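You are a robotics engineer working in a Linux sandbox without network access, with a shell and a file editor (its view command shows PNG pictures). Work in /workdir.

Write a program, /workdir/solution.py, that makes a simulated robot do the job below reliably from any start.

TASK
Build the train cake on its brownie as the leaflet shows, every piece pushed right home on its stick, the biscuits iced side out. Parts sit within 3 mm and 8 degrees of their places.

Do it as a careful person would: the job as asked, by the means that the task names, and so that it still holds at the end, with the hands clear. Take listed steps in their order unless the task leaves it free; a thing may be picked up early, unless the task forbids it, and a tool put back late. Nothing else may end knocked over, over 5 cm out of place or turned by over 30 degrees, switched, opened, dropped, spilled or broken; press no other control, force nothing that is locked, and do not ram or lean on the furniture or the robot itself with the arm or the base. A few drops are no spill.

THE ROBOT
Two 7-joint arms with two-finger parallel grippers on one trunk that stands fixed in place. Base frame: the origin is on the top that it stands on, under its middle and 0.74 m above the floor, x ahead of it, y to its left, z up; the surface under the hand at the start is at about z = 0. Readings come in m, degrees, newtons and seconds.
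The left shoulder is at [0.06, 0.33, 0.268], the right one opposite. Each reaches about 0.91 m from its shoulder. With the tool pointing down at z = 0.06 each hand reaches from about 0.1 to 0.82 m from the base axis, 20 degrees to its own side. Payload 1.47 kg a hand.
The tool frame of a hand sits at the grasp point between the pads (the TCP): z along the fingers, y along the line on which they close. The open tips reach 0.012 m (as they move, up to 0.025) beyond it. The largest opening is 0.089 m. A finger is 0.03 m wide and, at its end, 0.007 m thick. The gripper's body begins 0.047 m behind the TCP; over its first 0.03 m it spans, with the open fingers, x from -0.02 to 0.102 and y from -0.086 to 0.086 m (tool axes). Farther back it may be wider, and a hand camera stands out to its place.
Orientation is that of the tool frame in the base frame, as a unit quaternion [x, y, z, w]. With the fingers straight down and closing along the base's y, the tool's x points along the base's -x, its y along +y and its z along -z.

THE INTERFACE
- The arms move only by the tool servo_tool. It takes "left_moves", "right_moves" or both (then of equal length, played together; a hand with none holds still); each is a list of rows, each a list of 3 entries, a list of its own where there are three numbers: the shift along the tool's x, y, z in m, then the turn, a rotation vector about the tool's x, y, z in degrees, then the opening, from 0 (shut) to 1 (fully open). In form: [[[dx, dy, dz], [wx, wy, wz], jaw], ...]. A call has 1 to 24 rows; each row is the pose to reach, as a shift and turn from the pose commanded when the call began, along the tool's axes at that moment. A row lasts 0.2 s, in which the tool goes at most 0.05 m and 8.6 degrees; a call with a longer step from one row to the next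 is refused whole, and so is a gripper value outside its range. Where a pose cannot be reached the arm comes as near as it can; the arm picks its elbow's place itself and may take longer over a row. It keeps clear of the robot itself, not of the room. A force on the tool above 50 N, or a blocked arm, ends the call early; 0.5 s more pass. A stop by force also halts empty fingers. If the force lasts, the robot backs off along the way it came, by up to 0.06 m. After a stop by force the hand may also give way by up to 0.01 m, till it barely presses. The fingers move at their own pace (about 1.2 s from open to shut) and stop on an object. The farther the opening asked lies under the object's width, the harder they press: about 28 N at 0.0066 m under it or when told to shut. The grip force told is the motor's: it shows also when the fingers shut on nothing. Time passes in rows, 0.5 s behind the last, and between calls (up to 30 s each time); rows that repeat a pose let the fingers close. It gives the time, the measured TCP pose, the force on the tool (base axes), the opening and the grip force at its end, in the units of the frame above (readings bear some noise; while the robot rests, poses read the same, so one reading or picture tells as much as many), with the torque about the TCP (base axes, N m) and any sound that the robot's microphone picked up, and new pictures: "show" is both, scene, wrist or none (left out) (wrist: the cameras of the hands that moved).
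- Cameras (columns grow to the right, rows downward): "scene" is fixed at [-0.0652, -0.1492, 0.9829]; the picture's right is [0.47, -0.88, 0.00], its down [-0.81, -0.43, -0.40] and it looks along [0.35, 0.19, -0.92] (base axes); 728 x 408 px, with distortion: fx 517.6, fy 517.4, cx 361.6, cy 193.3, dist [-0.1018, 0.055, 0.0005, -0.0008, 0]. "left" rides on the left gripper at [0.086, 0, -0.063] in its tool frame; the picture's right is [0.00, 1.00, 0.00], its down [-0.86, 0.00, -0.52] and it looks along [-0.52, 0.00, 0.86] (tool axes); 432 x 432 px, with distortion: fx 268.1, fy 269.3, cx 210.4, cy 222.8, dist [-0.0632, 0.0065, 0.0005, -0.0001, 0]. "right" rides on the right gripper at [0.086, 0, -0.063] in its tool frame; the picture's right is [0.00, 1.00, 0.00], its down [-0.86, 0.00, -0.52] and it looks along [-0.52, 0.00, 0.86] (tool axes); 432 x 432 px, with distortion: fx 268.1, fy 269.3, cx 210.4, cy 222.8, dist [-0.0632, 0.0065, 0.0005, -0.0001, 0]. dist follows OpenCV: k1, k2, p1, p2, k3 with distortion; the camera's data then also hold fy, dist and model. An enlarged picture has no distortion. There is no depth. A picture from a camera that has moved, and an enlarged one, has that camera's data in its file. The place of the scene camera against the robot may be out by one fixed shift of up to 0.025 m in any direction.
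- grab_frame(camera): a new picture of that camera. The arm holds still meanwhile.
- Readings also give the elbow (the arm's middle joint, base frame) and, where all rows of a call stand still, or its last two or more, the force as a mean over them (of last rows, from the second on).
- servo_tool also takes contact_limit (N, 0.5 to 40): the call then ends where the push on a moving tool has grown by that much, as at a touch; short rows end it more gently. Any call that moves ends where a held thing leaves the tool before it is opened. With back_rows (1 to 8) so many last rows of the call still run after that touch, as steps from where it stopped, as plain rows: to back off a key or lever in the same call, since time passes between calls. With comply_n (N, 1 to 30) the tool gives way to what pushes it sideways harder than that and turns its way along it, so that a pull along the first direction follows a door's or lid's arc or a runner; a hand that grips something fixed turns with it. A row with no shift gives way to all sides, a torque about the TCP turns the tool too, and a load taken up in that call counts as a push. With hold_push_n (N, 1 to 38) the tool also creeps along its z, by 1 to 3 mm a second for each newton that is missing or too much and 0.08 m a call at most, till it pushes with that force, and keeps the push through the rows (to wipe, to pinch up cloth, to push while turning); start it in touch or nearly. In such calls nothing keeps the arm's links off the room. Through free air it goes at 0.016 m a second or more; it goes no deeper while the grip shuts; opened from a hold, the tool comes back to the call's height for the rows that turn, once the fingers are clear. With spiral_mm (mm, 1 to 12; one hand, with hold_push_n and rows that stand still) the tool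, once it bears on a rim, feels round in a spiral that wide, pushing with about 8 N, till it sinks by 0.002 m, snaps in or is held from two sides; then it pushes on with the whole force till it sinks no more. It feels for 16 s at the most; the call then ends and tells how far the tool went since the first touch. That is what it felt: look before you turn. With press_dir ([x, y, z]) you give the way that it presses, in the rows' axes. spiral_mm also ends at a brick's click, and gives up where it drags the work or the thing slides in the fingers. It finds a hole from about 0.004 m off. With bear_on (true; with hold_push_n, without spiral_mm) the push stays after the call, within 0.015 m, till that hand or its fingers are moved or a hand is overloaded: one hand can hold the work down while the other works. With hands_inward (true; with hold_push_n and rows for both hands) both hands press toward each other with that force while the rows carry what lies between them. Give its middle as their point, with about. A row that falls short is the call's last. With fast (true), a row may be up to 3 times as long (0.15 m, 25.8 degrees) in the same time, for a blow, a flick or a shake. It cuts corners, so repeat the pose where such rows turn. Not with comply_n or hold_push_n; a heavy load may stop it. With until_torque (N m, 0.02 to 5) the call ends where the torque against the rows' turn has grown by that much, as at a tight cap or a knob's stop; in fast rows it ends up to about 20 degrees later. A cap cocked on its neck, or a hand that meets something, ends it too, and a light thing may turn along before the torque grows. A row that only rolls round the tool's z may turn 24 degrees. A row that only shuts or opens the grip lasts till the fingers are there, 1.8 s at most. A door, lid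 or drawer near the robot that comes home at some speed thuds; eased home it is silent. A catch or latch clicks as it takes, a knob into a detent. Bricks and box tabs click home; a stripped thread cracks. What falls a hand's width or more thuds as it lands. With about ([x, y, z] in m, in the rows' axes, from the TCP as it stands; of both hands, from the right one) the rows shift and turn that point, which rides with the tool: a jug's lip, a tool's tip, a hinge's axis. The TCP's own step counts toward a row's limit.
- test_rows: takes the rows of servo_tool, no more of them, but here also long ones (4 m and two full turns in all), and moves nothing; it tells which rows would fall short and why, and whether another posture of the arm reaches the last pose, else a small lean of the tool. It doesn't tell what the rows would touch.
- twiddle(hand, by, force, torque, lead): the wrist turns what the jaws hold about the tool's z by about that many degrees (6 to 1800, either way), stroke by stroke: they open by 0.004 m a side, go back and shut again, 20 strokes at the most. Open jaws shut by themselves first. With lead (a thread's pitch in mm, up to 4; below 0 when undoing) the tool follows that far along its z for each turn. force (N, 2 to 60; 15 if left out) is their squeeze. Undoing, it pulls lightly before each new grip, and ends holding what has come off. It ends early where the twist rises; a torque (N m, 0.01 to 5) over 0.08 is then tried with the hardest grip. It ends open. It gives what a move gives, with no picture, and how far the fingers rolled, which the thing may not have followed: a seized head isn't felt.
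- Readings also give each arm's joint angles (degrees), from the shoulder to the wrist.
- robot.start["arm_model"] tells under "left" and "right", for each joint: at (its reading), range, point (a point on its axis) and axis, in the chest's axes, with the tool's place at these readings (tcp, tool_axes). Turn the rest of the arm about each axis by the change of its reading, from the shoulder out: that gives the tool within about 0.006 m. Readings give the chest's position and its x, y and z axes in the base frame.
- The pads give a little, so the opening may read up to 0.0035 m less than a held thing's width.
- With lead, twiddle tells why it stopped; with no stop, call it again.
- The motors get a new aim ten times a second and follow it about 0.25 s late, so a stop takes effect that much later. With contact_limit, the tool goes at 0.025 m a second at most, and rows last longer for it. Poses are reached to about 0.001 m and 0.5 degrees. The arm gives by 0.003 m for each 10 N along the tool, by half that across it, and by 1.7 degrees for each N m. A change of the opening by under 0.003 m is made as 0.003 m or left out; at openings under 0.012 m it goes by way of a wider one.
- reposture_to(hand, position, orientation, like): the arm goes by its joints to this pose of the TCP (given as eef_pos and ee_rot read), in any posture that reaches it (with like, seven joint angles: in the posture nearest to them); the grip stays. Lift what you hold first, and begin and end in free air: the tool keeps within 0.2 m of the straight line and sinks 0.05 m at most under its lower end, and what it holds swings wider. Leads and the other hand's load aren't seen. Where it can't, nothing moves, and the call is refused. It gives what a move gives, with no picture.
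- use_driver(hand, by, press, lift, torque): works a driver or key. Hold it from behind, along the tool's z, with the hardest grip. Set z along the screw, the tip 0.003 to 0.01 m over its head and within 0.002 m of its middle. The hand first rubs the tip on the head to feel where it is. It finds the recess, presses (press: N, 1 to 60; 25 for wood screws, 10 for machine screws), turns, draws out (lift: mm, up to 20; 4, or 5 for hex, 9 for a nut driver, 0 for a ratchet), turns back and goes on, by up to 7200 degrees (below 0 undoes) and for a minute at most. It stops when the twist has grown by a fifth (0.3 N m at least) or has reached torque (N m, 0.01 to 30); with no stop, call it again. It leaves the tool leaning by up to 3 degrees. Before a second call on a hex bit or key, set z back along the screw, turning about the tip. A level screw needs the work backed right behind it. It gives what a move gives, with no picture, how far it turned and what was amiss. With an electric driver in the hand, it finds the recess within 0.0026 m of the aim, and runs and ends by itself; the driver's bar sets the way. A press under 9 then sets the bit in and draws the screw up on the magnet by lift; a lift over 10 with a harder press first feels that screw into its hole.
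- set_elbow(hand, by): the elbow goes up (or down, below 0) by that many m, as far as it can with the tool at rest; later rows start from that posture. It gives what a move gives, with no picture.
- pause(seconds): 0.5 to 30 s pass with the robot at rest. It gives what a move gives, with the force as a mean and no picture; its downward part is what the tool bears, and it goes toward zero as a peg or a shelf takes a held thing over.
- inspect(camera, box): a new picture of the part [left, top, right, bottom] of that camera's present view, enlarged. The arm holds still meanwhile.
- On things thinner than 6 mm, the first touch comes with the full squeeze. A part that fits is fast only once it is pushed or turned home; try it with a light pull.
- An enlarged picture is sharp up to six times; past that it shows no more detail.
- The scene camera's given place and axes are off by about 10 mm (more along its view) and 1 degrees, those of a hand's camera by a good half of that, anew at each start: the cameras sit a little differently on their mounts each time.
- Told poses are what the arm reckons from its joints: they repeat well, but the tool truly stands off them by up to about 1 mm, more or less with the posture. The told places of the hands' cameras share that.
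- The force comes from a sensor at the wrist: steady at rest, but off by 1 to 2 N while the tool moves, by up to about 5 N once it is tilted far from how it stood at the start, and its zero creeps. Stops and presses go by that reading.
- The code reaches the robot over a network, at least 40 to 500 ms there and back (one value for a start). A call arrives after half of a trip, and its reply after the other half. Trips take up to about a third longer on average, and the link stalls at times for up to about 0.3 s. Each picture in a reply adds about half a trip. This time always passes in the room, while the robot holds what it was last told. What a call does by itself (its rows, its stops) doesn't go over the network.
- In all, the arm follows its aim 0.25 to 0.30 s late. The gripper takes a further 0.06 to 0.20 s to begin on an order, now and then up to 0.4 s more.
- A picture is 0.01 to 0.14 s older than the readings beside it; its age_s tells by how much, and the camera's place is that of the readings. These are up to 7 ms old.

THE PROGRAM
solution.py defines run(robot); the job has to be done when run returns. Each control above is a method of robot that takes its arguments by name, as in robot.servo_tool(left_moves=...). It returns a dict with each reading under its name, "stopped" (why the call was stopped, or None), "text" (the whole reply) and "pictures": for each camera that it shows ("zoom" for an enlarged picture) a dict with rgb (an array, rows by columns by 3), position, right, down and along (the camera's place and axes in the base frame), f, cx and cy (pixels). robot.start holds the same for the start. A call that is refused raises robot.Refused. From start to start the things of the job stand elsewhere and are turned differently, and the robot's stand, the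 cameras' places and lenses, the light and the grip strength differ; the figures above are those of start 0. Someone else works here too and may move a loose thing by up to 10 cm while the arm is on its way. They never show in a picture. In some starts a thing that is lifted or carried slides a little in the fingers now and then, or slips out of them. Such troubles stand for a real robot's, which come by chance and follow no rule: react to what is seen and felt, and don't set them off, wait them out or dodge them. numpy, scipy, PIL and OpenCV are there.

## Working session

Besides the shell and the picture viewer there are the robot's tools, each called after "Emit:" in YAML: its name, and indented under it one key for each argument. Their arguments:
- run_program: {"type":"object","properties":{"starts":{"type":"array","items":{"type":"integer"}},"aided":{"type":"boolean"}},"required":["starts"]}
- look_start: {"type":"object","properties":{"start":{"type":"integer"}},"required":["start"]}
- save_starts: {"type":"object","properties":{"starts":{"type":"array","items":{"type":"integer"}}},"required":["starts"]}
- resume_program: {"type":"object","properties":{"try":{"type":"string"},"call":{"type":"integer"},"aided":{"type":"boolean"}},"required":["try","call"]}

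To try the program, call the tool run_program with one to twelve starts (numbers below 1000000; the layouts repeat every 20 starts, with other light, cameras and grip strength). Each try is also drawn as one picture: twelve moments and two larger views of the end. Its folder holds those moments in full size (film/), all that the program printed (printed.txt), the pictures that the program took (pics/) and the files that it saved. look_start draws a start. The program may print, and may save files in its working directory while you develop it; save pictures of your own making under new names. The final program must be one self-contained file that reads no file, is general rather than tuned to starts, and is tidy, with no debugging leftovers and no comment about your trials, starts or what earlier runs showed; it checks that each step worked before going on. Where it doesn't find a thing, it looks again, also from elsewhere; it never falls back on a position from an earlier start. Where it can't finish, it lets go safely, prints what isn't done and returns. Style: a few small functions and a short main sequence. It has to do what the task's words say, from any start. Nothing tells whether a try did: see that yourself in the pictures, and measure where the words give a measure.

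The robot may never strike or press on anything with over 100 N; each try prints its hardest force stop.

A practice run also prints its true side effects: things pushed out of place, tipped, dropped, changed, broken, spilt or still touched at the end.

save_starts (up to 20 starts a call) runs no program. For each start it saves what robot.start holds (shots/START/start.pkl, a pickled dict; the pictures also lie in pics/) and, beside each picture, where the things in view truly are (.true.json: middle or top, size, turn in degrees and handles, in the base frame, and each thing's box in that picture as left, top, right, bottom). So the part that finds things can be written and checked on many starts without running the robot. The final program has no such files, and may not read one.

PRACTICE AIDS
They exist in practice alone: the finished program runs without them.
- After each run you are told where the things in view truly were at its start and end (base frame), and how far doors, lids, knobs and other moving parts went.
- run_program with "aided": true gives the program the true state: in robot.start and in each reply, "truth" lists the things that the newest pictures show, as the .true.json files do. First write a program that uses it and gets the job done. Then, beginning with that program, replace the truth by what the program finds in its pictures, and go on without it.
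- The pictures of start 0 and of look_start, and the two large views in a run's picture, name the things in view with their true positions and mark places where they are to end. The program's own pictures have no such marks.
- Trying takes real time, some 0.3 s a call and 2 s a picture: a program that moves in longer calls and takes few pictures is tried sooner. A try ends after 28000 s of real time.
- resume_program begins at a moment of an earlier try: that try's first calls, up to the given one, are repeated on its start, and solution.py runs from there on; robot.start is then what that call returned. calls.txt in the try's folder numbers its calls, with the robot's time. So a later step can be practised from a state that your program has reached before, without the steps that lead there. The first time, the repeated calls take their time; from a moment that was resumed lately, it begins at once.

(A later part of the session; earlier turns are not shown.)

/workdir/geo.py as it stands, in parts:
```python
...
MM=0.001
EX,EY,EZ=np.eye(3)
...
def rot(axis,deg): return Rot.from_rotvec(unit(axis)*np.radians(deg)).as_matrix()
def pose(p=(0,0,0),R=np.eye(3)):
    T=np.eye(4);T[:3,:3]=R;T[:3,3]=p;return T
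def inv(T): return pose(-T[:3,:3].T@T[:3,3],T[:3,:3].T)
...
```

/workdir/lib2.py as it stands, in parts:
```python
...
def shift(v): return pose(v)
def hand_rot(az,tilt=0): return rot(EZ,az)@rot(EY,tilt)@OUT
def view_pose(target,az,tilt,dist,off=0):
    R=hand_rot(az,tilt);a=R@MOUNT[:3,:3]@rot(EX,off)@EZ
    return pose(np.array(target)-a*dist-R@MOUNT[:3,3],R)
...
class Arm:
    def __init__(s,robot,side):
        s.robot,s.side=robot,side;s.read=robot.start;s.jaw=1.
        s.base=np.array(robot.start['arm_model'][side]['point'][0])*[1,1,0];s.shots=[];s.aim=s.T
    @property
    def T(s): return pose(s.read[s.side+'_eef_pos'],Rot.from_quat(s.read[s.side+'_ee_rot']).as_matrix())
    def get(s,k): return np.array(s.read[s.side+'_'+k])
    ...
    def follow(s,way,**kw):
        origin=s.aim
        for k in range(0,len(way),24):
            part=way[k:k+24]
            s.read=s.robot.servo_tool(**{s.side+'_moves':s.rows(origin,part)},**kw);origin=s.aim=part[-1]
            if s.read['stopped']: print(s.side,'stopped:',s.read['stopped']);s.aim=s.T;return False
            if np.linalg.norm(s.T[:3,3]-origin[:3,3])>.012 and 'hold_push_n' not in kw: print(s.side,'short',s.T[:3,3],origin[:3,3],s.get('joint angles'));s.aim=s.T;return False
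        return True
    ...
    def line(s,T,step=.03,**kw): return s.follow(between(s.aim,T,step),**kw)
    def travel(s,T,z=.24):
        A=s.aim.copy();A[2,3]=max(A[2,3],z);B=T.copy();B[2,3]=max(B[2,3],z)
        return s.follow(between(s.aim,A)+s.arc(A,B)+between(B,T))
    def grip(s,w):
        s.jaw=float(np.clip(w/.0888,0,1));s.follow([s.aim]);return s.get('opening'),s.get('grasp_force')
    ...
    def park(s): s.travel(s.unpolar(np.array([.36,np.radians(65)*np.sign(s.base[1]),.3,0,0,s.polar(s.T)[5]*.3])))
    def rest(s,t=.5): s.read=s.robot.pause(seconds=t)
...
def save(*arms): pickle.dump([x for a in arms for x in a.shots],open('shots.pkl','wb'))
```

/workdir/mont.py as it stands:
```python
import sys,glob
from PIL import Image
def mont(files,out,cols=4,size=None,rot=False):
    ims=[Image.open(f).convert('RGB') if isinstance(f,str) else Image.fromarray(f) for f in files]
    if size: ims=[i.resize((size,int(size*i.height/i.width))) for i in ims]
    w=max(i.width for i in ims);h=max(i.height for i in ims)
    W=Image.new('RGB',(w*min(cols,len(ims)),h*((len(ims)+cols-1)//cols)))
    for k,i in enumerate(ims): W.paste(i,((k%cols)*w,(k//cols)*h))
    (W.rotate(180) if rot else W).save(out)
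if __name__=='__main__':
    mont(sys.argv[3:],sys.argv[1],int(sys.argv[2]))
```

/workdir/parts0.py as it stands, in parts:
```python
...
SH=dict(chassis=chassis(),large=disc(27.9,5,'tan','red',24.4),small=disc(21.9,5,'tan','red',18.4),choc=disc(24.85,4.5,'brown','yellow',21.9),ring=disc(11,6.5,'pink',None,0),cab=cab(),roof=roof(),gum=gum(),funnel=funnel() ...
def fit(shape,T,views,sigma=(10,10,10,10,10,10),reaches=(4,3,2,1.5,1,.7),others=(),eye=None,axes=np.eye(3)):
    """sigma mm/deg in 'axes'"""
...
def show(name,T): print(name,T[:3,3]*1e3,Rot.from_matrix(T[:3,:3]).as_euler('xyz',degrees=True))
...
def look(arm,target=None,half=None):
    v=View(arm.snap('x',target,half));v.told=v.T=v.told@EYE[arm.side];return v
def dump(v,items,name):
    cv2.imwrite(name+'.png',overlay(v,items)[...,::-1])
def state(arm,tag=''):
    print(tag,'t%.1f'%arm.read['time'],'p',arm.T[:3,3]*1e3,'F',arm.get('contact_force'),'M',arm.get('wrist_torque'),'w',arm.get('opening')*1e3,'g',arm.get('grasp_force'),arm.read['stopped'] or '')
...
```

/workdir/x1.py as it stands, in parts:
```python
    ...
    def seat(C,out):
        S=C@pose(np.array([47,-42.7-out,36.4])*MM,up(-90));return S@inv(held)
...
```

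View /workdir/v/a.png

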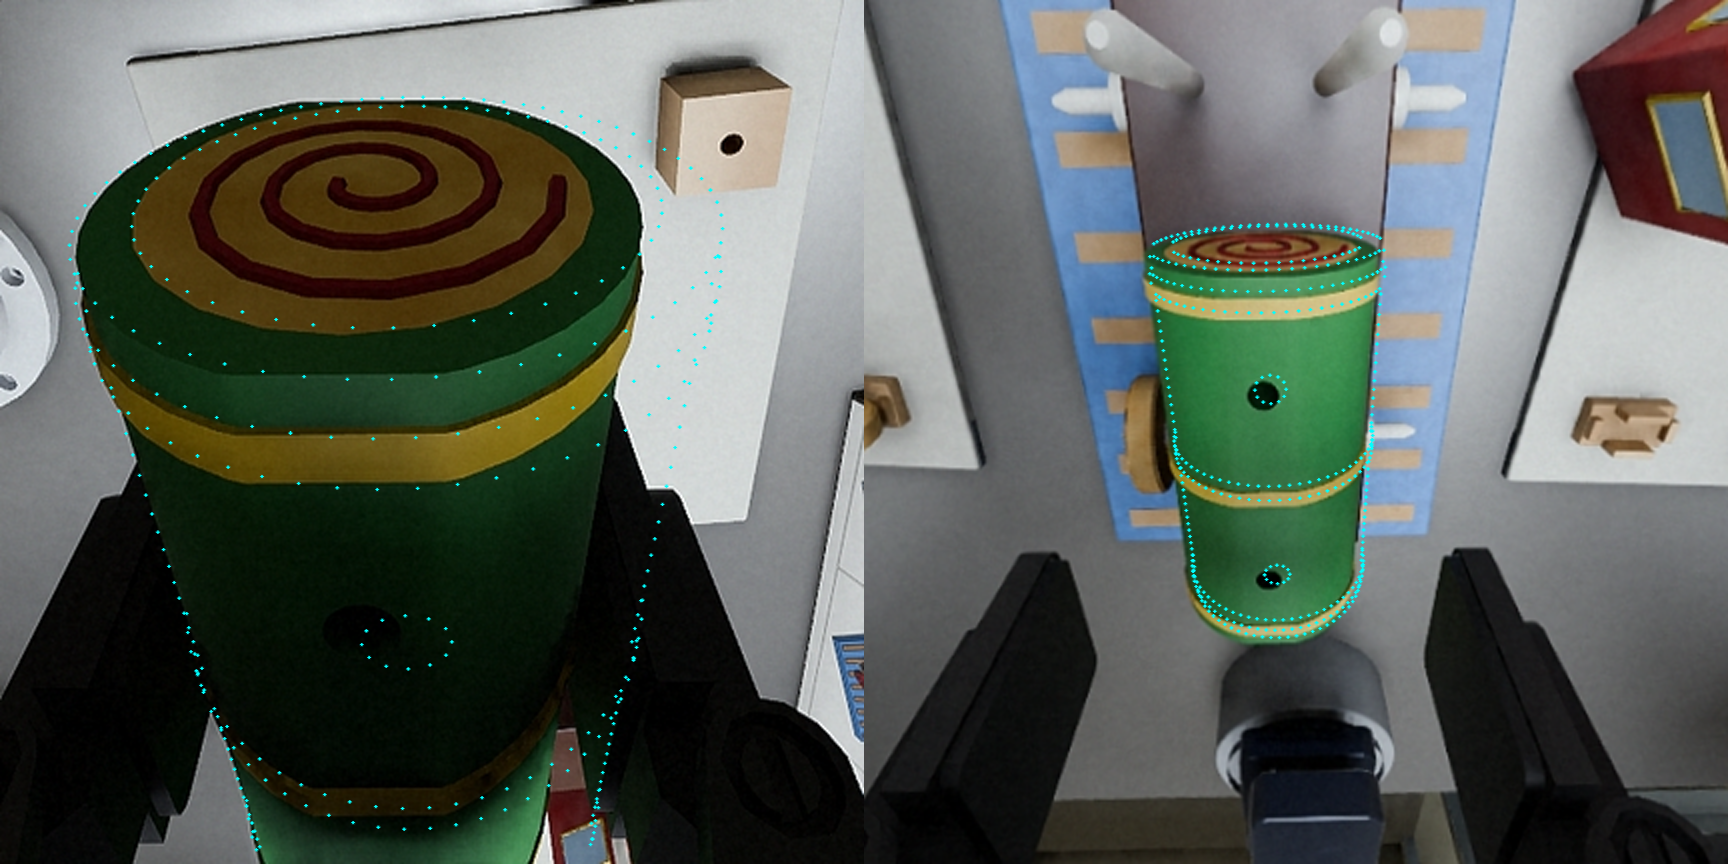

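```bash
cd /workdir
sed -i "s/s.base=np.array(robot.start\['arm_model'\]\[side\]\['point'\]\[0\])\*\[1,1,0\]/s.base=np.array([.06,.33 if side=='left' else -.33,0])/" lib2.py
sed '/^def run/,$d' x3.py > xlib.py
cat > x4.py <<'EOF'
def run(robot):
    L=Arm(robot,'left');L.jaw=.071/.0888
    for w in (.060,.057,.054,.051,.048,.045,.042,.039,.036,.033,.030,.06):
        L.grip(w);state(L,'grip%.3f'%w)
        for k in range(2): L.rest(.5);print('     ',L.get('opening')*1e3,L.get('grasp_force'))
        if w in(.048,.039,.03,.06): look(L)
    print(L.read['text'])
    L.line(L.aim@shift([0,0,-.1]));look(L)
EOF
cat geo.py lib2.py parts0.py xlib.py x4.py > solution.py
```

```text
(no output)
```

Emit:
resume_program:
  try: "012_start0"
  call: 61

```text
start 0: the program ran to its end; ended at 165 s after 43 calls; force stops 0; side effects: tc boiler broken; picture: runs/013_start0/film.png
truly, at the start (base frame, m): brownie chassis middle [0.253, 0.019, 0.069], turned -89.0 degrees; small biscuit wheel middle [0.208, 0.186, 0.037], turned -94.0 degrees; large biscuit wheel middle [0.214, 0.27, 0.043], turned -94.0 degrees; ring sweet middle [0.219, 0.35, 0.035], turned -94.0 degrees; small biscuit wheel middle [0.195, -0.133, 0.037], turned -92.0 degrees; large biscuit wheel middle [0.192, -0.218, 0.043], turned -92.0 degrees; ring sweet middle [0.189, -0.298, 0.035], turned -92.0 degrees; swiss roll boiler middle [0.277, 0.355, 0.033], turned -10.0 degrees; chocolate biscuit middle [0.264, -0.301, 0.04], turned -92.0 degrees; cake cab middle [0.313, -0.115, 0.042], turned 125.0 degrees; chocolate roof middle [0.377, -0.226, 0.019], turned 58.0 degrees; wafer funnel middle [0.26, 0.228, 0.019], turned 11.0 degrees; gumdrop dome middle [0.375, -0.309, 0.028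], turned 13.0 degrees; train cake leaflet middle [0.539, -0.007, 0.133], turned -90.0 degrees; second train cake board middle [0.272, -0.221, 0.016], turned -92.0 degrees; first train cake board middle [0.293, 0.265, 0.016], turned -94.0 degrees
truly, at the end (base frame, m): brownie chassis middle [0.253, 0.017, 0.069], turned -89.0 degrees; small biscuit wheel middle [0.208, 0.186, 0.037], turned -94.0 degrees; large biscuit wheel middle [0.214, 0.27, 0.043], turned -94.0 degrees; ring sweet middle [0.219, 0.35, 0.035], turned -94.0 degrees; small biscuit wheel middle [0.205, 0.059, 0.036], turned -179.0 degrees; large biscuit wheel middle [0.192, -0.218, 0.043], turned -92.0 degrees; ring sweet middle [0.189, -0.298, 0.035], turned -92.0 degrees; swiss roll boiler middle [0.276, 0.355, 0.033], turned -9.0 degrees; chocolate biscuit middle [0.264, -0.301, 0.04], turned -92.0 degrees; cake cab middle [0.313, -0.115, 0.042], turned 125.0 degrees; chocolate roof middle [0.377, -0.226, 0.019], turned 58.0 degrees; wafer funnel middle [0.26, 0.228, 0.019], turned 11.0 degrees; gumdrop dome middle [0.375, -0.309, 0.028], turned 13.0 degrees; first train cake board middle [0.293, 0.265, 0.016], turned -94.0 degrees
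grip0.060 t108.8 p [276.7 362.5  39.1] F [0.4 0.  0.3] M [ 0.    0.07 -0.01] w 60.5 g 0.2 
      60.5 0.1
      60.5 0.0
grip0.057 t113.8 p [276.7 362.4  39.1] F [0.5 0.  0.2] M [ 0.    0.07 -0.01] w 57.6 g 0.0 
      57.6 0.0
      57.6 0.0
grip0.054 t118.1 p [276.4 362.   39.4] F [ 1.4 -0.1  0.6] M [0.   0.08 0.  ] w 54.300000000000004 g 0.2 
      54.300000000000004 0.2
      54.300000000000004 0.3
grip0.051 t122.4 p [276.3 362.   39.6] F [0.7 0.  1.3] M [ 0.01  0.11 -0.01] w 51.2 g 0.7 
      51.2 0.8
      51.2 1.6
grip0.048 t126.3 p [276.3 362.   39.7] F [ 0.6 -0.1  1.3] M [-0.01  0.12 -0.01] w 48.0 g 2.7 
      48.0 3.0
      48.0 2.5
grip0.045 t132.1 p [276.3 361.9  38.6] F [0.5 0.1 0.1] M [-0.01  0.07 -0.01] w 46.800000000000004 g 0.0 
      45.6 1.6
      45.6 1.5
grip0.042 t136.1 p [276.7 362.   39. ] F [ 0.4 -0.1  0.8] M [ 0.03  0.08 -0.01] w 42.4 g 4.3 
      42.4 5.0
      42.4 4.1
grip0.039 t140.6 p [276.3 362.3  39.3] F [ 0.8  0.4 -0.2] M [ 0.03  0.05 -0.01] w 41.2 g 6.4 
      41.2 6.0
      41.2 6.0
grip0.036 t145.1 p [276.4 362.3  39.6] F [0.2 0.2 1. ] M [-0.05  0.08 -0.03] w 38.4 g 9.3 
      38.4 9.2
      38.4 9.7
grip0.033 t149.7 p [276.5 362.1  39.8] F [0.7 0.1 0.5] M [0.02 0.07 0.  ] w 35.6 g 9.1 
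      35.6 9.6
      35.6 9.6
grip0.030 t154.3 p [276.8 362.3  40. ] F [-0.6 -0.4  3.9] M [-0.01  0.09 -0.07] w 33.5 g 11.3 
      33.5 11.3
      33.5 11.4
grip0.060 t159.3 p [276.4 362.3  39.6] F [ 0.4 -0.1 -0.2] M [ 0.01  0.05 -0.02] w 60.1 g 0.0 
      60.1 0.0
      60.1 0.0
time: 162.0
left_eef_pos: [0.2764, 0.3623, 0.0396]
left_ee_rot: [0.763, 0.647, 0.001, 0.001]
left_contact_force: [0.2, -0.2, 0.0]
left_mean force: [0.32, -0.13, -0.14]
left_wrist_torque: [0.03, 0.03, -0.02]
left_opening: 0.0601
left_grasp_force: 0.0
left_joint angles: [-14.1, -27.2, 8.8, 179.1, 8.7, 27.8, 66.7]
left_elbow: [-0.023, 0.3011, 0.5521]
right_eef_pos: [0.2122, -0.6567, 0.3003]
right_ee_rot: [0.991, -0.134, -0.002, -0.001]
right_contact_force: [-0.3, 0.2, 0.0]
right_mean force: [-0.33, 0.13, 0.1]
right_wrist_torque: [-0.02, -0.06, 0.0]
right_opening: 0.0888
right_grasp_force: 0.0
right_joint angles: [-1.7, -38.5, -47.5, 125.9, -27.5, 83.5, -23.2]
right_elbow: [-0.096, -0.3641, 0.5188]
chest position: [0.0001, -0.0, 0.2679]
chest axes: [[1.0, 0.0, 0.0], [0.0, 1.0, 0.0], [0.0, 0.0, 1.0]]
```

```bash
cd /workdir
cat > xlib.py <<'EOF'
def azof(v): return np.degrees(np.arctan2(v[1],v[0]))
def sound(arm):
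    for l in arm.read['text'].split('\n'):
        if 'sound' in l.lower() or 'click' in l or 'heard' in l: print('   SOUND',l)
def reach(w): return (25-(58-np.sqrt(58**2-(w*500-7)**2)))*MM
def take(arm,kind,W,grasp,width,azs,open_=.018,force=3,sig=(10,10,3,5,5,5)):
    V=[]
    for az in azs:
        arm.travel(view_pose(W[:3,3],az,0,.22));arm.rest();V.append(look(arm,W[:3,3],.065))
    W,q=fit(SH[kind],W,V,sig,reaches=(6,4,3,2,1.5,1,.7));show(kind,W);print(q)
    G=grasp(W);arm.jaw=min(1,(width+open_)/.0888)
    arm.travel(G@shift([0,0,-.06]),.2);arm.line(G,.02);state(arm,'at')
    for k in range(7):
        w=width+.003-.0031*k
        arm.grip(w);f=[arm.get('grasp_force')];arm.rest();f+=[arm.get('grasp_force')];arm.rest();f+=[arm.get('grasp_force')];print('grip %.1f'%(w*1e3),arm.get('opening')*1e3,np.array(f))
        if np.mean(f)>force: break
    held=inv(arm.T)@W
    arm.line(shift([0,0,.03])@arm.aim,.01);arm.line(shift([0,0,.12])@arm.aim);arm.rest();state(arm,'lift')
    v=look(arm,(arm.T@held)[:3,3],.06)
    H,q=fit(SH[kind],arm.T@held,[v],(1,.1,1,1,1,1),axes=arm.T[:3,:3]);show('held0',held);held2=inv(arm.T)@H;show('held',held2);print(q);dump(v,[(SH[kind],H)],'h_'+kind)
    held[1,3]=0
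    return held if kind in('cab','boiler') else held2
def put(arm,kind,held,C,seat,axis,travel,width,over=4,step=2,base='chassis',others=()):
    at=lambda C,out:C@shift(np.array(axis)*out*MM)@seat@inv(held)
    arm.travel(shift([0,0,.04])@at(C,travel+5),.24);arm.rest()
    v=look(arm);C,q=fit(SH[base],C,[v],(2,2,1,.2,.2,2),others=[(SH[kind],arm.T@held)]+[(SH[k],C@s) for k,s in others]);show('C2',C);print(q);dump(v,[(SH[base],C)],'c_'+kind)
    arm.line(at(C,travel+5),.02);arm.rest();state(arm,'pre')
    outs=list(range(travel,8,-step))+list(range(8,-over-1,-2))
    for out in outs:
        arm.follow([at(C,out)]*3);print('out',out,'F',arm.get('contact_force'),'g',arm.get('grasp_force'),'err',(arm.T-arm.aim)[:3,3]*1e3,arm.read['stopped'] or '');sound(arm)
        if np.linalg.norm(arm.get('contact_force'))>6: break
    arm.grip(width+.012);arm.line(arm.aim@shift([0,0,-.08]));v=look(arm);dump(v,[(SH[kind],C@seat)],'p_'+kind)
    return C
SEAT=dict(boiler=pose(np.array([25,0,79])*MM),cab=pose(np.array([-60,0,55.6])*MM),roof=pose(np.array([-60,0,123.6])*MM))
EOF
cat > x5.py <<'EOF'
def run(robot):
    L,R=Arm(robot,'left'),Arm(robot,'right')
    L.park()
    C=pose([.252,.018,0.001],rot(EZ,181))
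    V=[]
    for az in(0,-70):
        R.travel(view_pose(C[:3,3]+[0,0,.04],az,0,.3));R.rest();V.append(look(R))
    C,q=fit(SH['chassis'],C,V,(10,10,3,1,1,10),others=[(SH['boiler'],C@SEAT['boiler'])]);show('C',C);print(q)
    B,q=fit(SH['boiler'],C@SEAT['boiler'],V,(3,3,3,3,3,3));show('boiler in C',inv(C)@B);print(q)
    held=take(R,'cab',pose([.312,-.115,.008],rot(EZ,35)),lambda W:pose(W[:3,3]+[0,0,.058],hand_rot(azof(W[:3,0]),0)),.056,(-30,35))
    C=put(R,'cab',held,C,SEAT['cab']@pose(R=rot(EZ,180)),EZ,84,.056,4,5,others=[('boiler',SEAT['boiler'])])
    held=take(R,'roof',pose([.376,-.226,.008],rot(EZ,-32)),lambda W:pose(W[:3,3]+[0,0,reach(.069)+.002],hand_rot(azof(W[:3,0]),0)),.069,(30,-32),.014)
    C=put(R,'roof',held,C,SEAT['roof']@pose(R=rot(EZ,180)),EZ,16,.069,4,2,others=[('boiler',SEAT['boiler']),('cab',SEAT['cab'])])
    held=take(R,'gum',pose([.373,-.3085,.028]),lambda W:pose(W[:3,3]+[0,0,reach(.022)+.002],hand_rot(0,0)),.022,(60,0),.018)
    C=put(R,'gum',held,C,SEAT['boiler']@pose([-.027,0,.027],rot(EZ,90)),EZ,22,.022,4,2,others=[('boiler',SEAT['boiler']),('cab',SEAT['cab']),('roof',SEAT['roof'])])
EOF
cat geo.py lib2.py parts0.py xlib.py x5.py > solution.py
```

```text
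(no output)
```

Emit:
resume_program:
  try: "012_start0"
  call: 100

```text
start 0: the program ran to its end; ended at 363 s after 123 calls; force stops 0; side effects: none; picture: runs/014_start0/film.png
truly, at the start (base frame, m): brownie chassis middle [0.253, 0.019, 0.069], turned -89.0 degrees; small biscuit wheel middle [0.208, 0.186, 0.037], turned -94.0 degrees; large biscuit wheel middle [0.214, 0.27, 0.043], turned -94.0 degrees; ring sweet middle [0.219, 0.35, 0.035], turned -94.0 degrees; small biscuit wheel middle [0.195, -0.133, 0.037], turned -92.0 degrees; large biscuit wheel middle [0.192, -0.218, 0.043], turned -92.0 degrees; ring sweet middle [0.189, -0.298, 0.035], turned -92.0 degrees; swiss roll boiler middle [0.277, 0.355, 0.033], turned -10.0 degrees; chocolate biscuit middle [0.264, -0.301, 0.04], turned -92.0 degrees; cake cab middle [0.313, -0.115, 0.042], turned 125.0 degrees; chocolate roof middle [0.377, -0.226, 0.019], turned 58.0 degrees; wafer funnel middle [0.26, 0.228, 0.019], turned 11.0 degrees; gumdrop dome middle [0.375, -0.309, 0.028], turned 13.0 degrees; train cake leaflet middle [0.539, -0.007, 0.133], turned -90.0 degrees; second train cake board middle [0.272, -0.221, 0.016], turned -92.0 degrees; first train cake board middle [0.293, 0.265, 0.016], turned -94.0 degrees
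truly, at the end (base frame, m): brownie chassis middle [0.252, 0.019, 0.069], turned -89.0 degrees; small biscuit wheel middle [0.208, 0.186, 0.037], turned -94.0 degrees; large biscuit wheel middle [0.214, 0.27, 0.043], turned -94.0 degrees; ring sweet middle [0.219, 0.35, 0.035], turned -94.0 degrees; small biscuit wheel middle [0.205, 0.061, 0.036], turned -179.0 degrees; large biscuit wheel middle [0.237, -0.249, 0.011], turned -59.0 degrees; swiss roll boiler middle [0.219, 0.018, 0.081], turned -89.0 degrees; chocolate biscuit middle [0.163, -0.246, 0.005], turned 124.0 degrees; cake cab middle [0.313, 0.019, 0.09], turned 91.0 degrees; chocolate roof middle [0.313, 0.019, 0.135], turned 91.0 degrees; wafer funnel middle [0.26, 0.228, 0.019], turned 11.0 degrees; gumdrop dome middle [0.38, -0.27, 0.02], turned -98.0 degrees; train cake leaflet middle [0.558, 0.0, 0.133], turned -86.0 degrees; first train cake board middle [0.293, 0.265, 0.016], turned -94.0 degrees; second train cake board middle [0.358, -0.223, 0.016], turned -83.0 degrees
[0.1 0.1 0. ]
grip 68.9 69.9 [2.6 1.5 2.2]
grip 65.8 69.2 [13.8 14.1 13.5]
lift t275.9 p [ 375.  -225.8  177.9] F [-0.2  0.2 -0.1] M [-0.03 -0.02  0.01] w 69.2 g 13.4 
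held0 [-0.03 -0.26 19.9 ] [-179.96    0.14   -0.13]
held [ 0.65 -0.23 19.5 ] [179.93   0.16   0.14]
0.7393767705382436
C2 [250.79  18.28   0.5 ] [  -0.03   -0.01 -179.26]
0.875
pre t284.4 p [310.5  18.6 164.5] F [-0.3  0.2 -0.2] M [-0.02 -0.04  0.01] w 69.2 g 14.0 
out 16 F [-0.2 -0.2 -0.3] g 14.1 err [-0.01 -0.31 -0.3 ] 
out 14 F [0.  0.2 0.1] g 14.0 err [-0.21 -0.21 -0.6 ] 
out 12 F [-0.2  0.2 -0.1] g 13.8 err [-0.01 -0.21 -0.3 ] 
out 10 F [0.5 0.  0.2] g 14.0 err [-0.01 -0.21 -0.1 ] 
out 8 F [1.6 0.5 1. ] g 14.3 err [ 0.29 -0.11  0.3 ] 
out 6 F [0.5 0.3 0.5] g 14.1 err [ 0.49 -0.11  0.1 ] 
out 4 F [ 0.   0.2 -0.2] g 13.6 err [ 0.29 -0.12 -0.2 ] 
out 2 F [ 0.   0.2 -0.2] g 13.5 err [ 0.49 -0.22 -0.3 ] 
out 0 F [ 1.6 -0.1  2.4] g 13.8 err [ 0.49 -0.02  0.8 ] 
out -2 F [-0.1 -1.   5.5] g 13.3 err [0.49 0.08 2.4 ] 
out -4 F [-0.8 -1.5  6.6] g 14.6 err [0.39 0.18 3.1 ] 
gum [ 373.26 -308.81   28.  ] [ 0.43 -1.09 -0.  ]
0.7823529411764706
at t319.0 p [ 373.4 -308.8   54.1] F [-0.2  0.2  0.1] M [-0.03 -0.02  0.  ] w 40.4 g 0.1 
grip 25.0 32.0 [27.7 27.4 27.8]
lift t328.8 p [ 372.7 -309.1  204.2] F [-0.1 -0.4 -3.6] M [-0.17 -0.08  0.08] w 31.6 g 27.1 
held0 [-0.04  0.31 26.4 ] [-179.8     1.09    0.11]
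held [-0.04  0.31 26.41] [-179.78    1.08    0.11]
0.061855670103092786
right stopped: stopped in row 3 (right hand): the held thing left the tool; the commanded pose is now the measured one
C2 [251.26  18.55   1.01] [  -0.06    0.04 -179.5 ]
0.538860103626943
pre t338.7 p [253.9  18.2 160.5] F [-0.1  0.   0. ] M [ 0.01 -0.01  0.  ] w 25.2 g 0.0 
out 22 F [0.  0.3 0.1] g 0.1 err [-0.29  0.05 -0.22] 
out 20 F [-0.2  0.3  0.1] g 0.1 err [-0.39 -0.15 -0.22] 
out 18 F [-0.2  0.2  0.1] g 0.0 err [-0.29  0.04 -0.22] 
out 16 F [-0.3  0.3  0.2] g 0.0 err [-0.49  0.04 -0.22] 
out 14 F [-0.1  0.3  0.1] g 0.0 err [-0.29  0.04 -0.22] 
out 12 F [-0.1  0.1  0.2] g 0.1 err [-0.09  0.04 -0.22] 
out 10 F [0.  0.2 0.1] g 0.1 err [ 0.3  -0.06 -0.32] 
out 8 F [-0.1  0.2 -0.1] g 0.1 err [ 0.1   0.23 -0.32] 
out 6 F [-0.3  0.1  0. ] g 0.1 err [0.   0.43 0.68] 
out 4 F [-0.1  0.2  0.2] g 0.0 err [0.1  0.33 0.58] 
out 2 F [-0.1  0.3  0.2] g 0.1 err [0.1  0.33 0.08] 
out 0 F [-0.2  0.3  0.2] g 0.1 err [0.2  0.32 0.18] 
out -2 F [0.  0.3 0.4] g 0.0 err [0.1  0.42 0.58] 
out -4 F [ 0.  -0.2  2.3] g 0.0 err [0.5  0.42 1.28]
```

```bash
cd /workdir && cat runs/014_start0/printed.txt | cut -c1-130 | head -62; cd runs/014_start0; python3 ../../mont.py ../../v/a.png 3 h_cab.png c_cab.png p_cab.png h_roof.png c_roof.png p_roof.png h_gum.png c_gum.png p_gum.png; python3 -c "
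from PIL import Image
i=Image.open('../../v/a.png');i.resize((1500,1500)).save('../../v/a.png')"
```

```text
C [250.57  18.09   0.33] [  -0.03   -0.09 -179.27]
0.8328189300411523
boiler in C [25.29 -0.23 79.92] [ 0.11  0.3  -0.06]
0.6452304394426581
cab [ 311.68 -115.23    8.35] [ 0.24  0.08 34.89]
0.9449838187702265
at t199.2 p [ 312.1 -114.8   66.6] F [0.3 0.3 0.4] M [-0.04  0.03  0.  ] w 74.0 g 0.1 
grip 59.0 58.8 [0.1 0.  0. ]
grip 55.9 56.0 [0.5 0.2 0.9]
grip 52.8 52.400000000000006 [2.1 1.4 1.5]
grip 49.7 49.7 [2.  2.3 2.3]
grip 46.6 47.199999999999996 [4.4 4.1 4.1]
lift t225.0 p [ 311.5 -115.6  216.6] F [-0.1  0.1 -1.2] M [-0.02 -0.02  0.01] w 47.199999999999996 g 4.4 
held0 [-0.33 -0.17 58.45] [-179.61   -0.16    0.14]
held [-0.38 -0.16 58.06] [-179.09   -0.02    0.35]
0.5073891625615764
C2 [250.66  18.14   1.04] [  -0.13   -0.02 -179.35]
0.8987138263665595
pre t232.7 p [310.9  18.8 204. ] F [-0.2  0.2 -1.3] M [-0.03 -0.04  0.01] w 47.199999999999996 g 3.9 
out 84 F [-0.2  0.2 -1. ] g 3.7 err [ 0.39 -0.06  0.33] 
right stopped: stopped in row 3 (right hand): the held thing left the tool; the commanded pose is now the measured one
out 79 F [-0.2 -0.7  1. ] g 16.8 err [0. 0. 0.] stopped in row 3 (right hand): the held thing left the tool; the commanded pose is
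out 74 F [-0.6 -0.1  4.4] g 27.6 err [0.09 0.31 1.43] 
out 69 F [-1.6 -1.7  9.2] g 28.1 err [0.29 0.6  3.03] 
roof [ 375.64 -225.78    8.6 ] [  0.26  -0.07 -32.39]
0.9562913907284768
at t258.4 p [ 375.3 -226.    28.6] F [-0.2  0.1  0.4] M [-0.01 -0.04  0.01] w 82.8 g 0.0 
grip 72.0 72.0 [0.1 0.1 0. ]
grip 68.9 69.9 [2.6 1.5 2.2]
grip 65.8 69.2 [13.8 14.1 13.5]
lift t275.9 p [ 375.  -225.8  177.9] F [-0.2  0.2 -0.1] M [-0.03 -0.02  0.01] w 69.2 g 13.4 
held0 [-0.03 -0.26 19.9 ] [-179.96    0.14   -0.13]
held [ 0.65 -0.23 19.5 ] [179.93   0.16   0.14]
0.7393767705382436
C2 [250.79  18.28   0.5 ] [  -0.03   -0.01 -179.26]
0.875
pre t284.4 p [310.5  18.6 164.5] F [-0.3  0.2 -0.2] M [-0.02 -0.04  0.01] w 69.2 g 14.0 
out 16 F [-0.2 -0.2 -0.3] g 14.1 err [-0.01 -0.31 -0.3 ] 
out 14 F [0.  0.2 0.1] g 14.0 err [-0.21 -0.21 -0.6 ] 
out 12 F [-0.2  0.2 -0.1] g 13.8 err [-0.01 -0.21 -0.3 ] 
out 10 F [0.5 0.  0.2] g 14.0 err [-0.01 -0.21 -0.1 ] 
out 8 F [1.6 0.5 1. ] g 14.3 err [ 0.29 -0.11  0.3 ] 
out 6 F [0.5 0.3 0.5] g 14.1 err [ 0.49 -0.11  0.1 ] 
out 4 F [ 0.   0.2 -0.2] g 13.6 err [ 0.29 -0.12 -0.2 ] 
out 2 F [ 0.   0.2 -0.2] g 13.5 err [ 0.49 -0.22 -0.3 ] 
out 0 F [ 1.6 -0.1  2.4] g 13.8 err [ 0.49 -0.02  0.8 ] 
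out -2 F [-0.1 -1.   5.5] g 13.3 err [0.49 0.08 2.4 ] 
out -4 F [-0.8 -1.5  6.6] g 14.6 err [0.39 0.18 3.1 ] 
gum [ 373.26 -308.81   28.  ] [ 0.43 -1.09 -0.  ]
0.7823529411764706
at t319.0 p [ 373.4 -308.8   54.1] F [-0.2  0.2  0.1] M [-0.03 -0.02  0.  ] w 40.4 g 0.1 
grip 25.0 32.0 [27.7 27.4 27.8]
lift t328.8 p [ 372.7 -309.1  204.2] F [-0.1 -0.4 -3.6] M [-0.17 -0.08  0.08] w 31.6 g 27.1 
held0 [-0.04  0.31 26.4 ] [-179.8     1.09    0.11]
held [-0.04  0.31 26.41] [-179.78    1.08    0.11]
0.061855670103092786
right stopped: stopped in row 3 (right hand): the held thing left the tool; the commanded pose is now the measured one
C2 [251.26  18.55   1.01] [  -0.06    0.04 -179.5 ]
0.538860103626943
pre t338.7 p [253.9  18.2 160.5] F [-0.1  0.   0. ] M [ 0.01 -0.01  0.  ] w 25.2 g 0.0 
out 22 F [0.  0.3 0.1] g 0.1 err [-0.29  0.05 -0.22] 
out 20 F [-0.2  0.3  0.1] g 0.1 err [-0.39 -0.15 -0.22] 
```

```bash
cd /workdir/runs/014_start0; python3 ../../mont.py ../../v/a.png 3 h_cab.png c_cab.png p_cab.png h_roof.png c_roof.png p_roof.png; python3 -c "
from PIL import Image
i=Image.open('../../v/a.png');i.resize((1650,1100)).save('../../v/a.png')"; grep -n "" calls.txt | sed -n 100,150p | awk '{printf "%s %s %s; ", $1,$2,$4}'
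```

```text
100:100 166.2 grab_frame; 101:101 172.2 servo_tool; 102:102 177.8 servo_tool; 103:103 179.1 pause; 104:104 179.4 grab_frame; 105:105 182.7 servo_tool; 106:106 184.1 pause; 107:107 184.4 grab_frame; 108:108 187.8 servo_tool; 109:109 189.2 pause; 110:110 189.5 inspect; 111:111 193.6 servo_tool; 112:112 195.0 pause; 113:113 195.3 inspect; 114:114 197.5 servo_tool; 115:115 199.2 servo_tool; 116:116 200.7 servo_tool; 117:117 202.1 pause; 118:118 203.4 pause; 119:119 205.1 servo_tool; 120:120 206.5 pause; 121:121 207.8 pause; 122:122 209.5 servo_tool; 123:123 210.9 pause; 124:124 212.2 pause; 125:125 213.5 servo_tool; 126:126 214.9 pause; 127:127 216.2 pause; 128:128 217.5 servo_tool; 129:129 218.9 pause; 130:130 220.3 pause; 131:131 221.8 servo_tool; 132:132 223.6 servo_tool; 133:133 225.0 pause; 134:134 225.4 inspect; 135:135 227.9 servo_tool; 136:136 229.3 pause; 137:137 229.6 grab_frame; 138:138 231.3 servo_tool; 139:139 232.7 pause; 140:140 234.2 servo_tool; 141:141 236.2 servo_tool; 142:142 238.2 servo_tool; 143:143 239.7 servo_tool; 144:144 242.1 servo_tool; 145:145 243.6 servo_tool; 146:146 243.9 grab_frame; 147:147 247.4 servo_tool; 148:148 248.7 pause; 149:149 249.1 inspect; 150:150 252.9 servo_tool; 
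```

View /workdir/v/a.png

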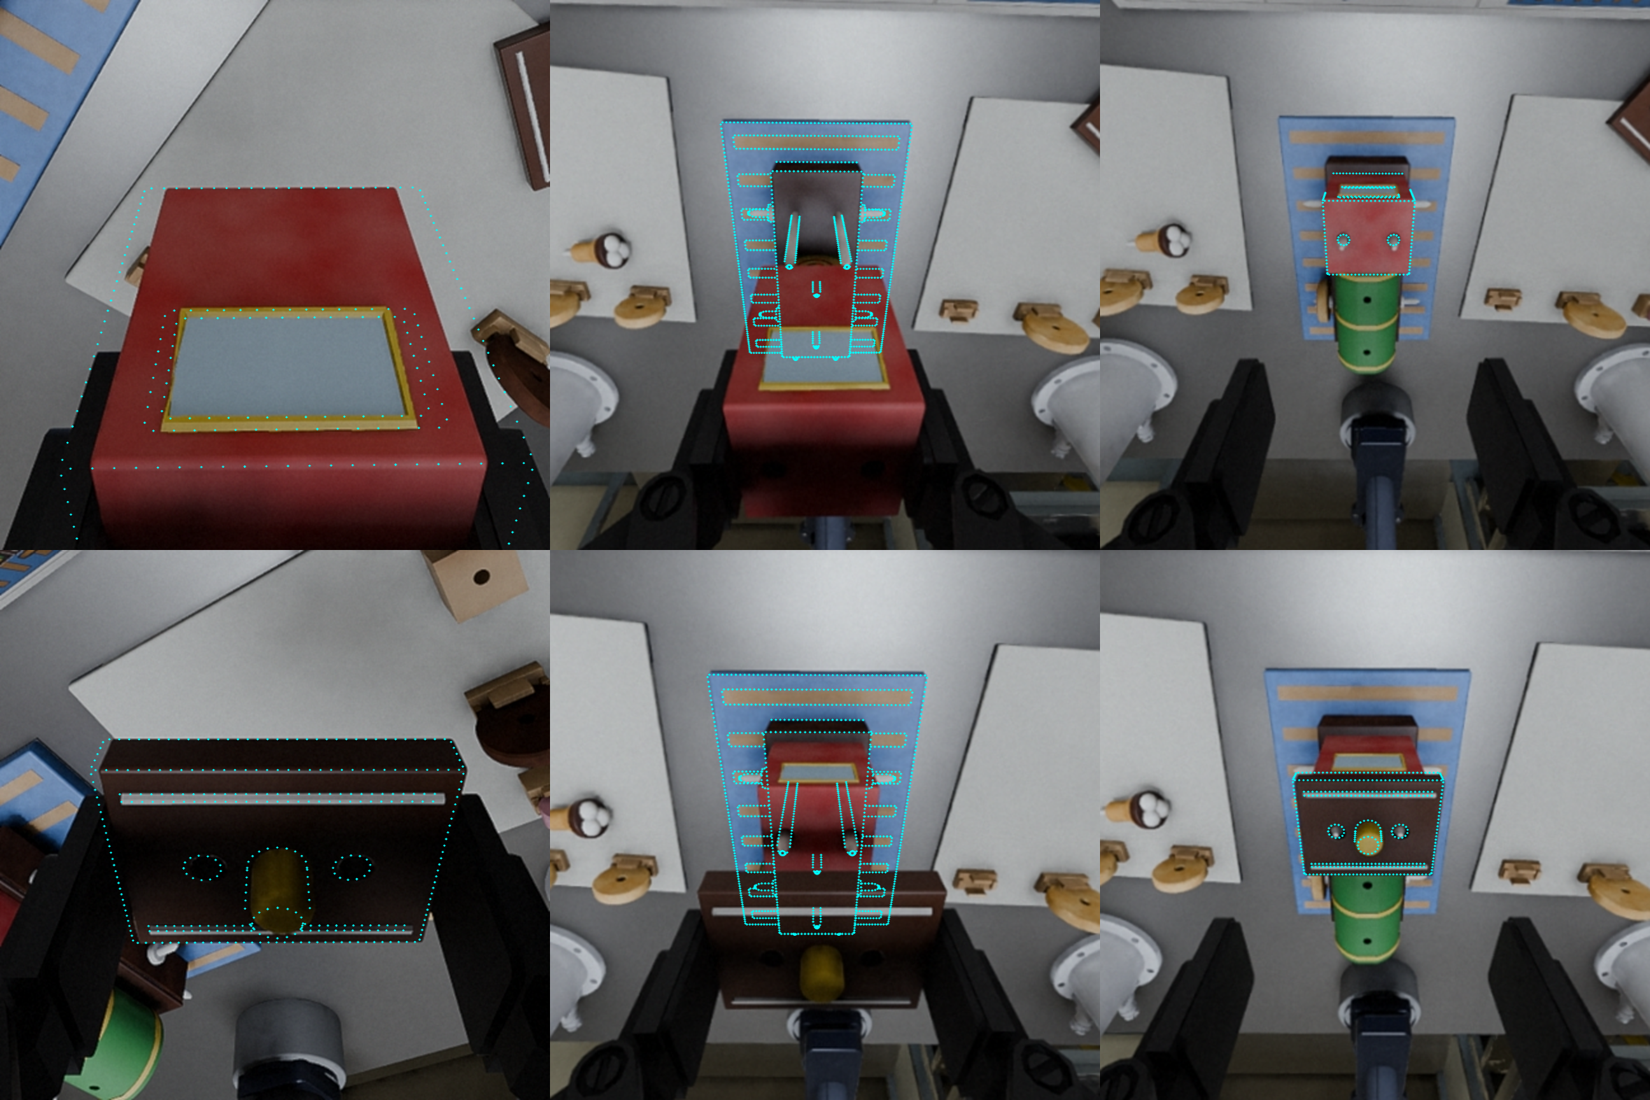

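```bash
cd /workdir && cat > x6.py <<'EOF'
def run(robot):
    R=Arm(robot,'right')
    C=pose([.25066,.01814,0.0007],rot(EZ,180.7));W=pose([.3117,-.1152,.0083],rot(EZ,34.9))
    MODE=1
    G=pose(W[:3,3]+[0,0,.058],hand_rot(34.9,0)) if MODE==0 else pose(W[:3,3]+[0,0,.076],hand_rot(34.9+90,0))
    width=.056 if MODE==0 else .052
    R.jaw=.072/.0888
    R.travel(G@shift([0,0,-.06]),.2);R.line(G,.02)
    for w in(width+.003,width-.0001,width-.0032,width-.0063):
        R.grip(w);R.rest();state(R,'grip %.4f'%w)
    held=inv(R.T)@W;held[1,3]=0
    R.line(shift([0,0,.03])@R.aim,.01);R.line(shift([0,0,.12])@R.aim);R.rest();state(R,'lift')
    seat=SEAT['cab']@pose(R=rot(EZ,180))
    at=lambda out:C@shift(EZ*out*MM)@seat@inv(held)
    R.travel(at(100),.24);look(R)
    for out in [88,84,82,80,78,76,74,70,65,60,50,40,30,20,10,6,4,2,0,-2]:
        R.follow([at(out)]*3);state(R,'out %d'%out)
        if out in(76,20): look(R)
        if np.linalg.norm(R.get('contact_force'))>6: break
    R.grip(width+.006);R.line(R.aim@shift([0,0,-.08]));v=look(R)
EOF
cat geo.py lib2.py parts0.py xlib.py x6.py > solution.py
```

```text
(no output)
```

Emit:
resume_program:
  try: "014_start0"
  call: 113

```text
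start 0: the program ran to its end; ended at 255 s after 40 calls; force stops 0; side effects: none; picture: runs/015_start0/film.png
truly, at the start (base frame, m): brownie chassis middle [0.253, 0.019, 0.069], turned -89.0 degrees; small biscuit wheel middle [0.208, 0.186, 0.037], turned -94.0 degrees; large biscuit wheel middle [0.214, 0.27, 0.043], turned -94.0 degrees; ring sweet middle [0.219, 0.35, 0.035], turned -94.0 degrees; small biscuit wheel middle [0.195, -0.133, 0.037], turned -92.0 degrees; large biscuit wheel middle [0.192, -0.218, 0.043], turned -92.0 degrees; ring sweet middle [0.189, -0.298, 0.035], turned -92.0 degrees; swiss roll boiler middle [0.277, 0.355, 0.033], turned -10.0 degrees; chocolate biscuit middle [0.264, -0.301, 0.04], turned -92.0 degrees; cake cab middle [0.313, -0.115, 0.042], turned 125.0 degrees; chocolate roof middle [0.377, -0.226, 0.019], turned 58.0 degrees; wafer funnel middle [0.26, 0.228, 0.019], turned 11.0 degrees; gumdrop dome middle [0.375, -0.309, 0.028], turned 13.0 degrees; train cake leaflet middle [0.539, -0.007, 0.133], turned -90.0 degrees; second train cake board middle [0.272, -0.221, 0.016], turned -92.0 degrees; first train cake board middle [0.293, 0.265, 0.016], turned -94.0 degrees
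truly, at the end (base frame, m): brownie chassis middle [0.252, 0.018, 0.069], turned -89.0 degrees; small biscuit wheel middle [0.208, 0.186, 0.037], turned -94.0 degrees; large biscuit wheel middle [0.214, 0.27, 0.043], turned -94.0 degrees; ring sweet middle [0.219, 0.35, 0.035], turned -94.0 degrees; small biscuit wheel middle [0.204, 0.061, 0.036], turned -179.0 degrees; large biscuit wheel middle [0.192, -0.218, 0.043], turned -92.0 degrees; ring sweet middle [0.189, -0.298, 0.035], turned -92.0 degrees; swiss roll boiler middle [0.219, 0.018, 0.081], turned -89.0 degrees; chocolate biscuit middle [0.264, -0.301, 0.04], turned -92.0 degrees; cake cab middle [0.311, 0.018, 0.09], turned 91.0 degrees; chocolate roof middle [0.377, -0.226, 0.019], turned 58.0 degrees; wafer funnel middle [0.26, 0.228, 0.019], turned 11.0 degrees; gumdrop dome middle [0.375, -0.309, 0.028], turned 13.0 degrees; train cake leaflet middle [0.539, -0.007, 0.133], turned -90.0 degrees; second train cake board middle [0.272, -0.221, 0.016], turned -92.0 degrees; first train cake board middle [0.293, 0.265, 0.016], turned -94.0 degrees
0.3  0.9] M [ 0.   -0.02 -0.01] w 48.4 g 1.6 
grip 0.0457 t212.8 p [ 311.7 -114.7   84.1] F [0.1 0.  1.1] M [0. 0. 0.] w 45.6 g 3.7 
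lift t217.4 p [ 312.  -115.1  233.9] F [-0.2  0.3 -0.8] M [-0.04 -0.03 -0.01] w 45.199999999999996 g 2.8 
out 88 t221.8 p [310.6  19.3 220. ] F [-0.2 -0.1 -1.1] M [ 0.01 -0.04 -0.01] w 45.199999999999996 g 2.4 
out 84 t223.4 p [310.6  19.1 215.5] F [-0.2  0.  -0.9] M [ 0.   -0.03  0.  ] w 45.199999999999996 g 2.8 
out 82 t224.8 p [310.8  19.5 213.7] F [-0.3  0.1 -1. ] M [-0.02 -0.04  0.01] w 45.199999999999996 g 2.6 
out 80 t226.3 p [311.1  19.6 212. ] F [-0.2  0.4 -1. ] M [-0.06 -0.04  0.01] w 45.199999999999996 g 2.4 
out 78 t227.8 p [311.2  19.7 209.7] F [ 0.   0.4 -1.1] M [-0.06 -0.03  0.01] w 45.199999999999996 g 2.7 
out 76 t229.4 p [311.1  19.7 208.4] F [ 0.3  0.3 -0.5] M [-0.03 -0.07  0.  ] w 45.199999999999996 g 3.0 
out 74 t231.3 p [310.2  19.2 206.1] F [ 0.7  0.1 -0.6] M [-0.03 -0.05  0.01] w 45.199999999999996 g 1.9 
out 70 t232.8 p [310.4  19.4 201.9] F [ 0.2  0.3 -1. ] M [ 0.02 -0.03  0.01] w 45.199999999999996 g 2.5 
out 65 t234.4 p [310.6  19.9 196.6] F [ 0.1  0.1 -1.1] M [-0.03 -0.02  0.  ] w 45.199999999999996 g 2.8 
out 60 t235.9 p [310.6  19.9 191.8] F [ 0.   0.3 -1.1] M [-0.02 -0.04  0.01] w 45.199999999999996 g 2.5 
out 50 t237.4 p [311.1  19.7 182. ] F [ 0.3 -0.4 -0.9] M [-0.02 -0.04  0.02] w 45.199999999999996 g 2.1 
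right stopped: stopped in row 3 (right hand): the held thing left the tool; the commanded pose is now the measured one
out 40 t238.7 p [311.4  19.6 172.3] F [ 2.2 -0.3  0.6] M [-0.04 -0.11  0.03] w 44.900000000000006 g 1.5 stopped in row 3 (right hand): the held thing left the tool; the commanded pose is now the measured one
out 30 t240.2 p [311.1  19.4 162.9] F [2.5 0.6 0.9] M [-0.01 -0.09  0.03] w 45.199999999999996 g 1.5 
out 20 t241.7 p [311.2  18.8 151.9] F [2.7 0.3 0.9] M [-0.02 -0.12  0.02] w 44.900000000000006 g 1.5 
out 10 t243.8 p [310.8  18.9 142.7] F [2.6 0.7 0.4] M [-0.02 -0.12  0.02] w 44.900000000000006 g 1.3 
out 6 t245.3 p [310.8  19.5 138. ] F [ 2.8  1.3 -0.3] M [ 0.02 -0.1   0.03] w 44.900000000000006 g 1.8 
out 4 t246.8 p [310.8  19.  136.3] F [2.6 0.1 1.1] M [ 0.   -0.1   0.01] w 45.199999999999996 g 1.5 
out 2 t248.3 p [310.6  19.  134.8] F [0.4 0.  1.8] M [-0.02 -0.03  0.02] w 45.6 g 3.3 
out 0 t249.8 p [310.6  19.2 133. ] F [-0.4  0.   2.4] M [ 0.   -0.06  0.01] w 45.6 g 3.2 
out -2 t251.3 p [310.7  19.3 131. ] F [-0.5 -0.1  3.6] M [-0.01 -0.06  0.01] w 45.6 g 2.9
```

```bash
cd /workdir && head -8 runs/015_start0/printed.txt | cut -c1-150; sed -i 's/MODE=1/MODE=0/; s/for w in(width+.003,width-.0001,width-.0032,width-.0063)/for w in(width+.002,width-.0011,width-.0042)/' x6.py; cat geo.py lib2.py parts0.py xlib.py x6.py > solution.py
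```

```text
grip 0.0550 t204.2 p [ 311.3 -115.4   83.5] F [0.  0.1 0.1] M [-0.03  0.    0.  ] w 54.9 g 0.0 
grip 0.0519 t207.2 p [ 311.8 -115.    83.8] F [0.7 0.5 0.3] M [0. 0. 0.] w 52.0 g 0.3 
grip 0.0488 t210.2 p [ 311.6 -114.7   83.9] F [-0.3 -0.3  0.9] M [ 0.   -0.02 -0.01] w 48.4 g 1.6 
grip 0.0457 t212.8 p [ 311.7 -114.7   84.1] F [0.1 0.  1.1] M [0. 0. 0.] w 45.6 g 3.7 
lift t217.4 p [ 312.  -115.1  233.9] F [-0.2  0.3 -0.8] M [-0.04 -0.03 -0.01] w 45.199999999999996 g 2.8 
out 88 t221.8 p [310.6  19.3 220. ] F [-0.2 -0.1 -1.1] M [ 0.01 -0.04 -0.01] w 45.199999999999996 g 2.4 
out 84 t223.4 p [310.6  19.1 215.5] F [-0.2  0.  -0.9] M [ 0.   -0.03  0.  ] w 45.199999999999996 g 2.8 
out 82 t224.8 p [310.8  19.5 213.7] F [-0.3  0.1 -1. ] M [-0.02 -0.04  0.01] w 45.199999999999996 g 2.6 
```

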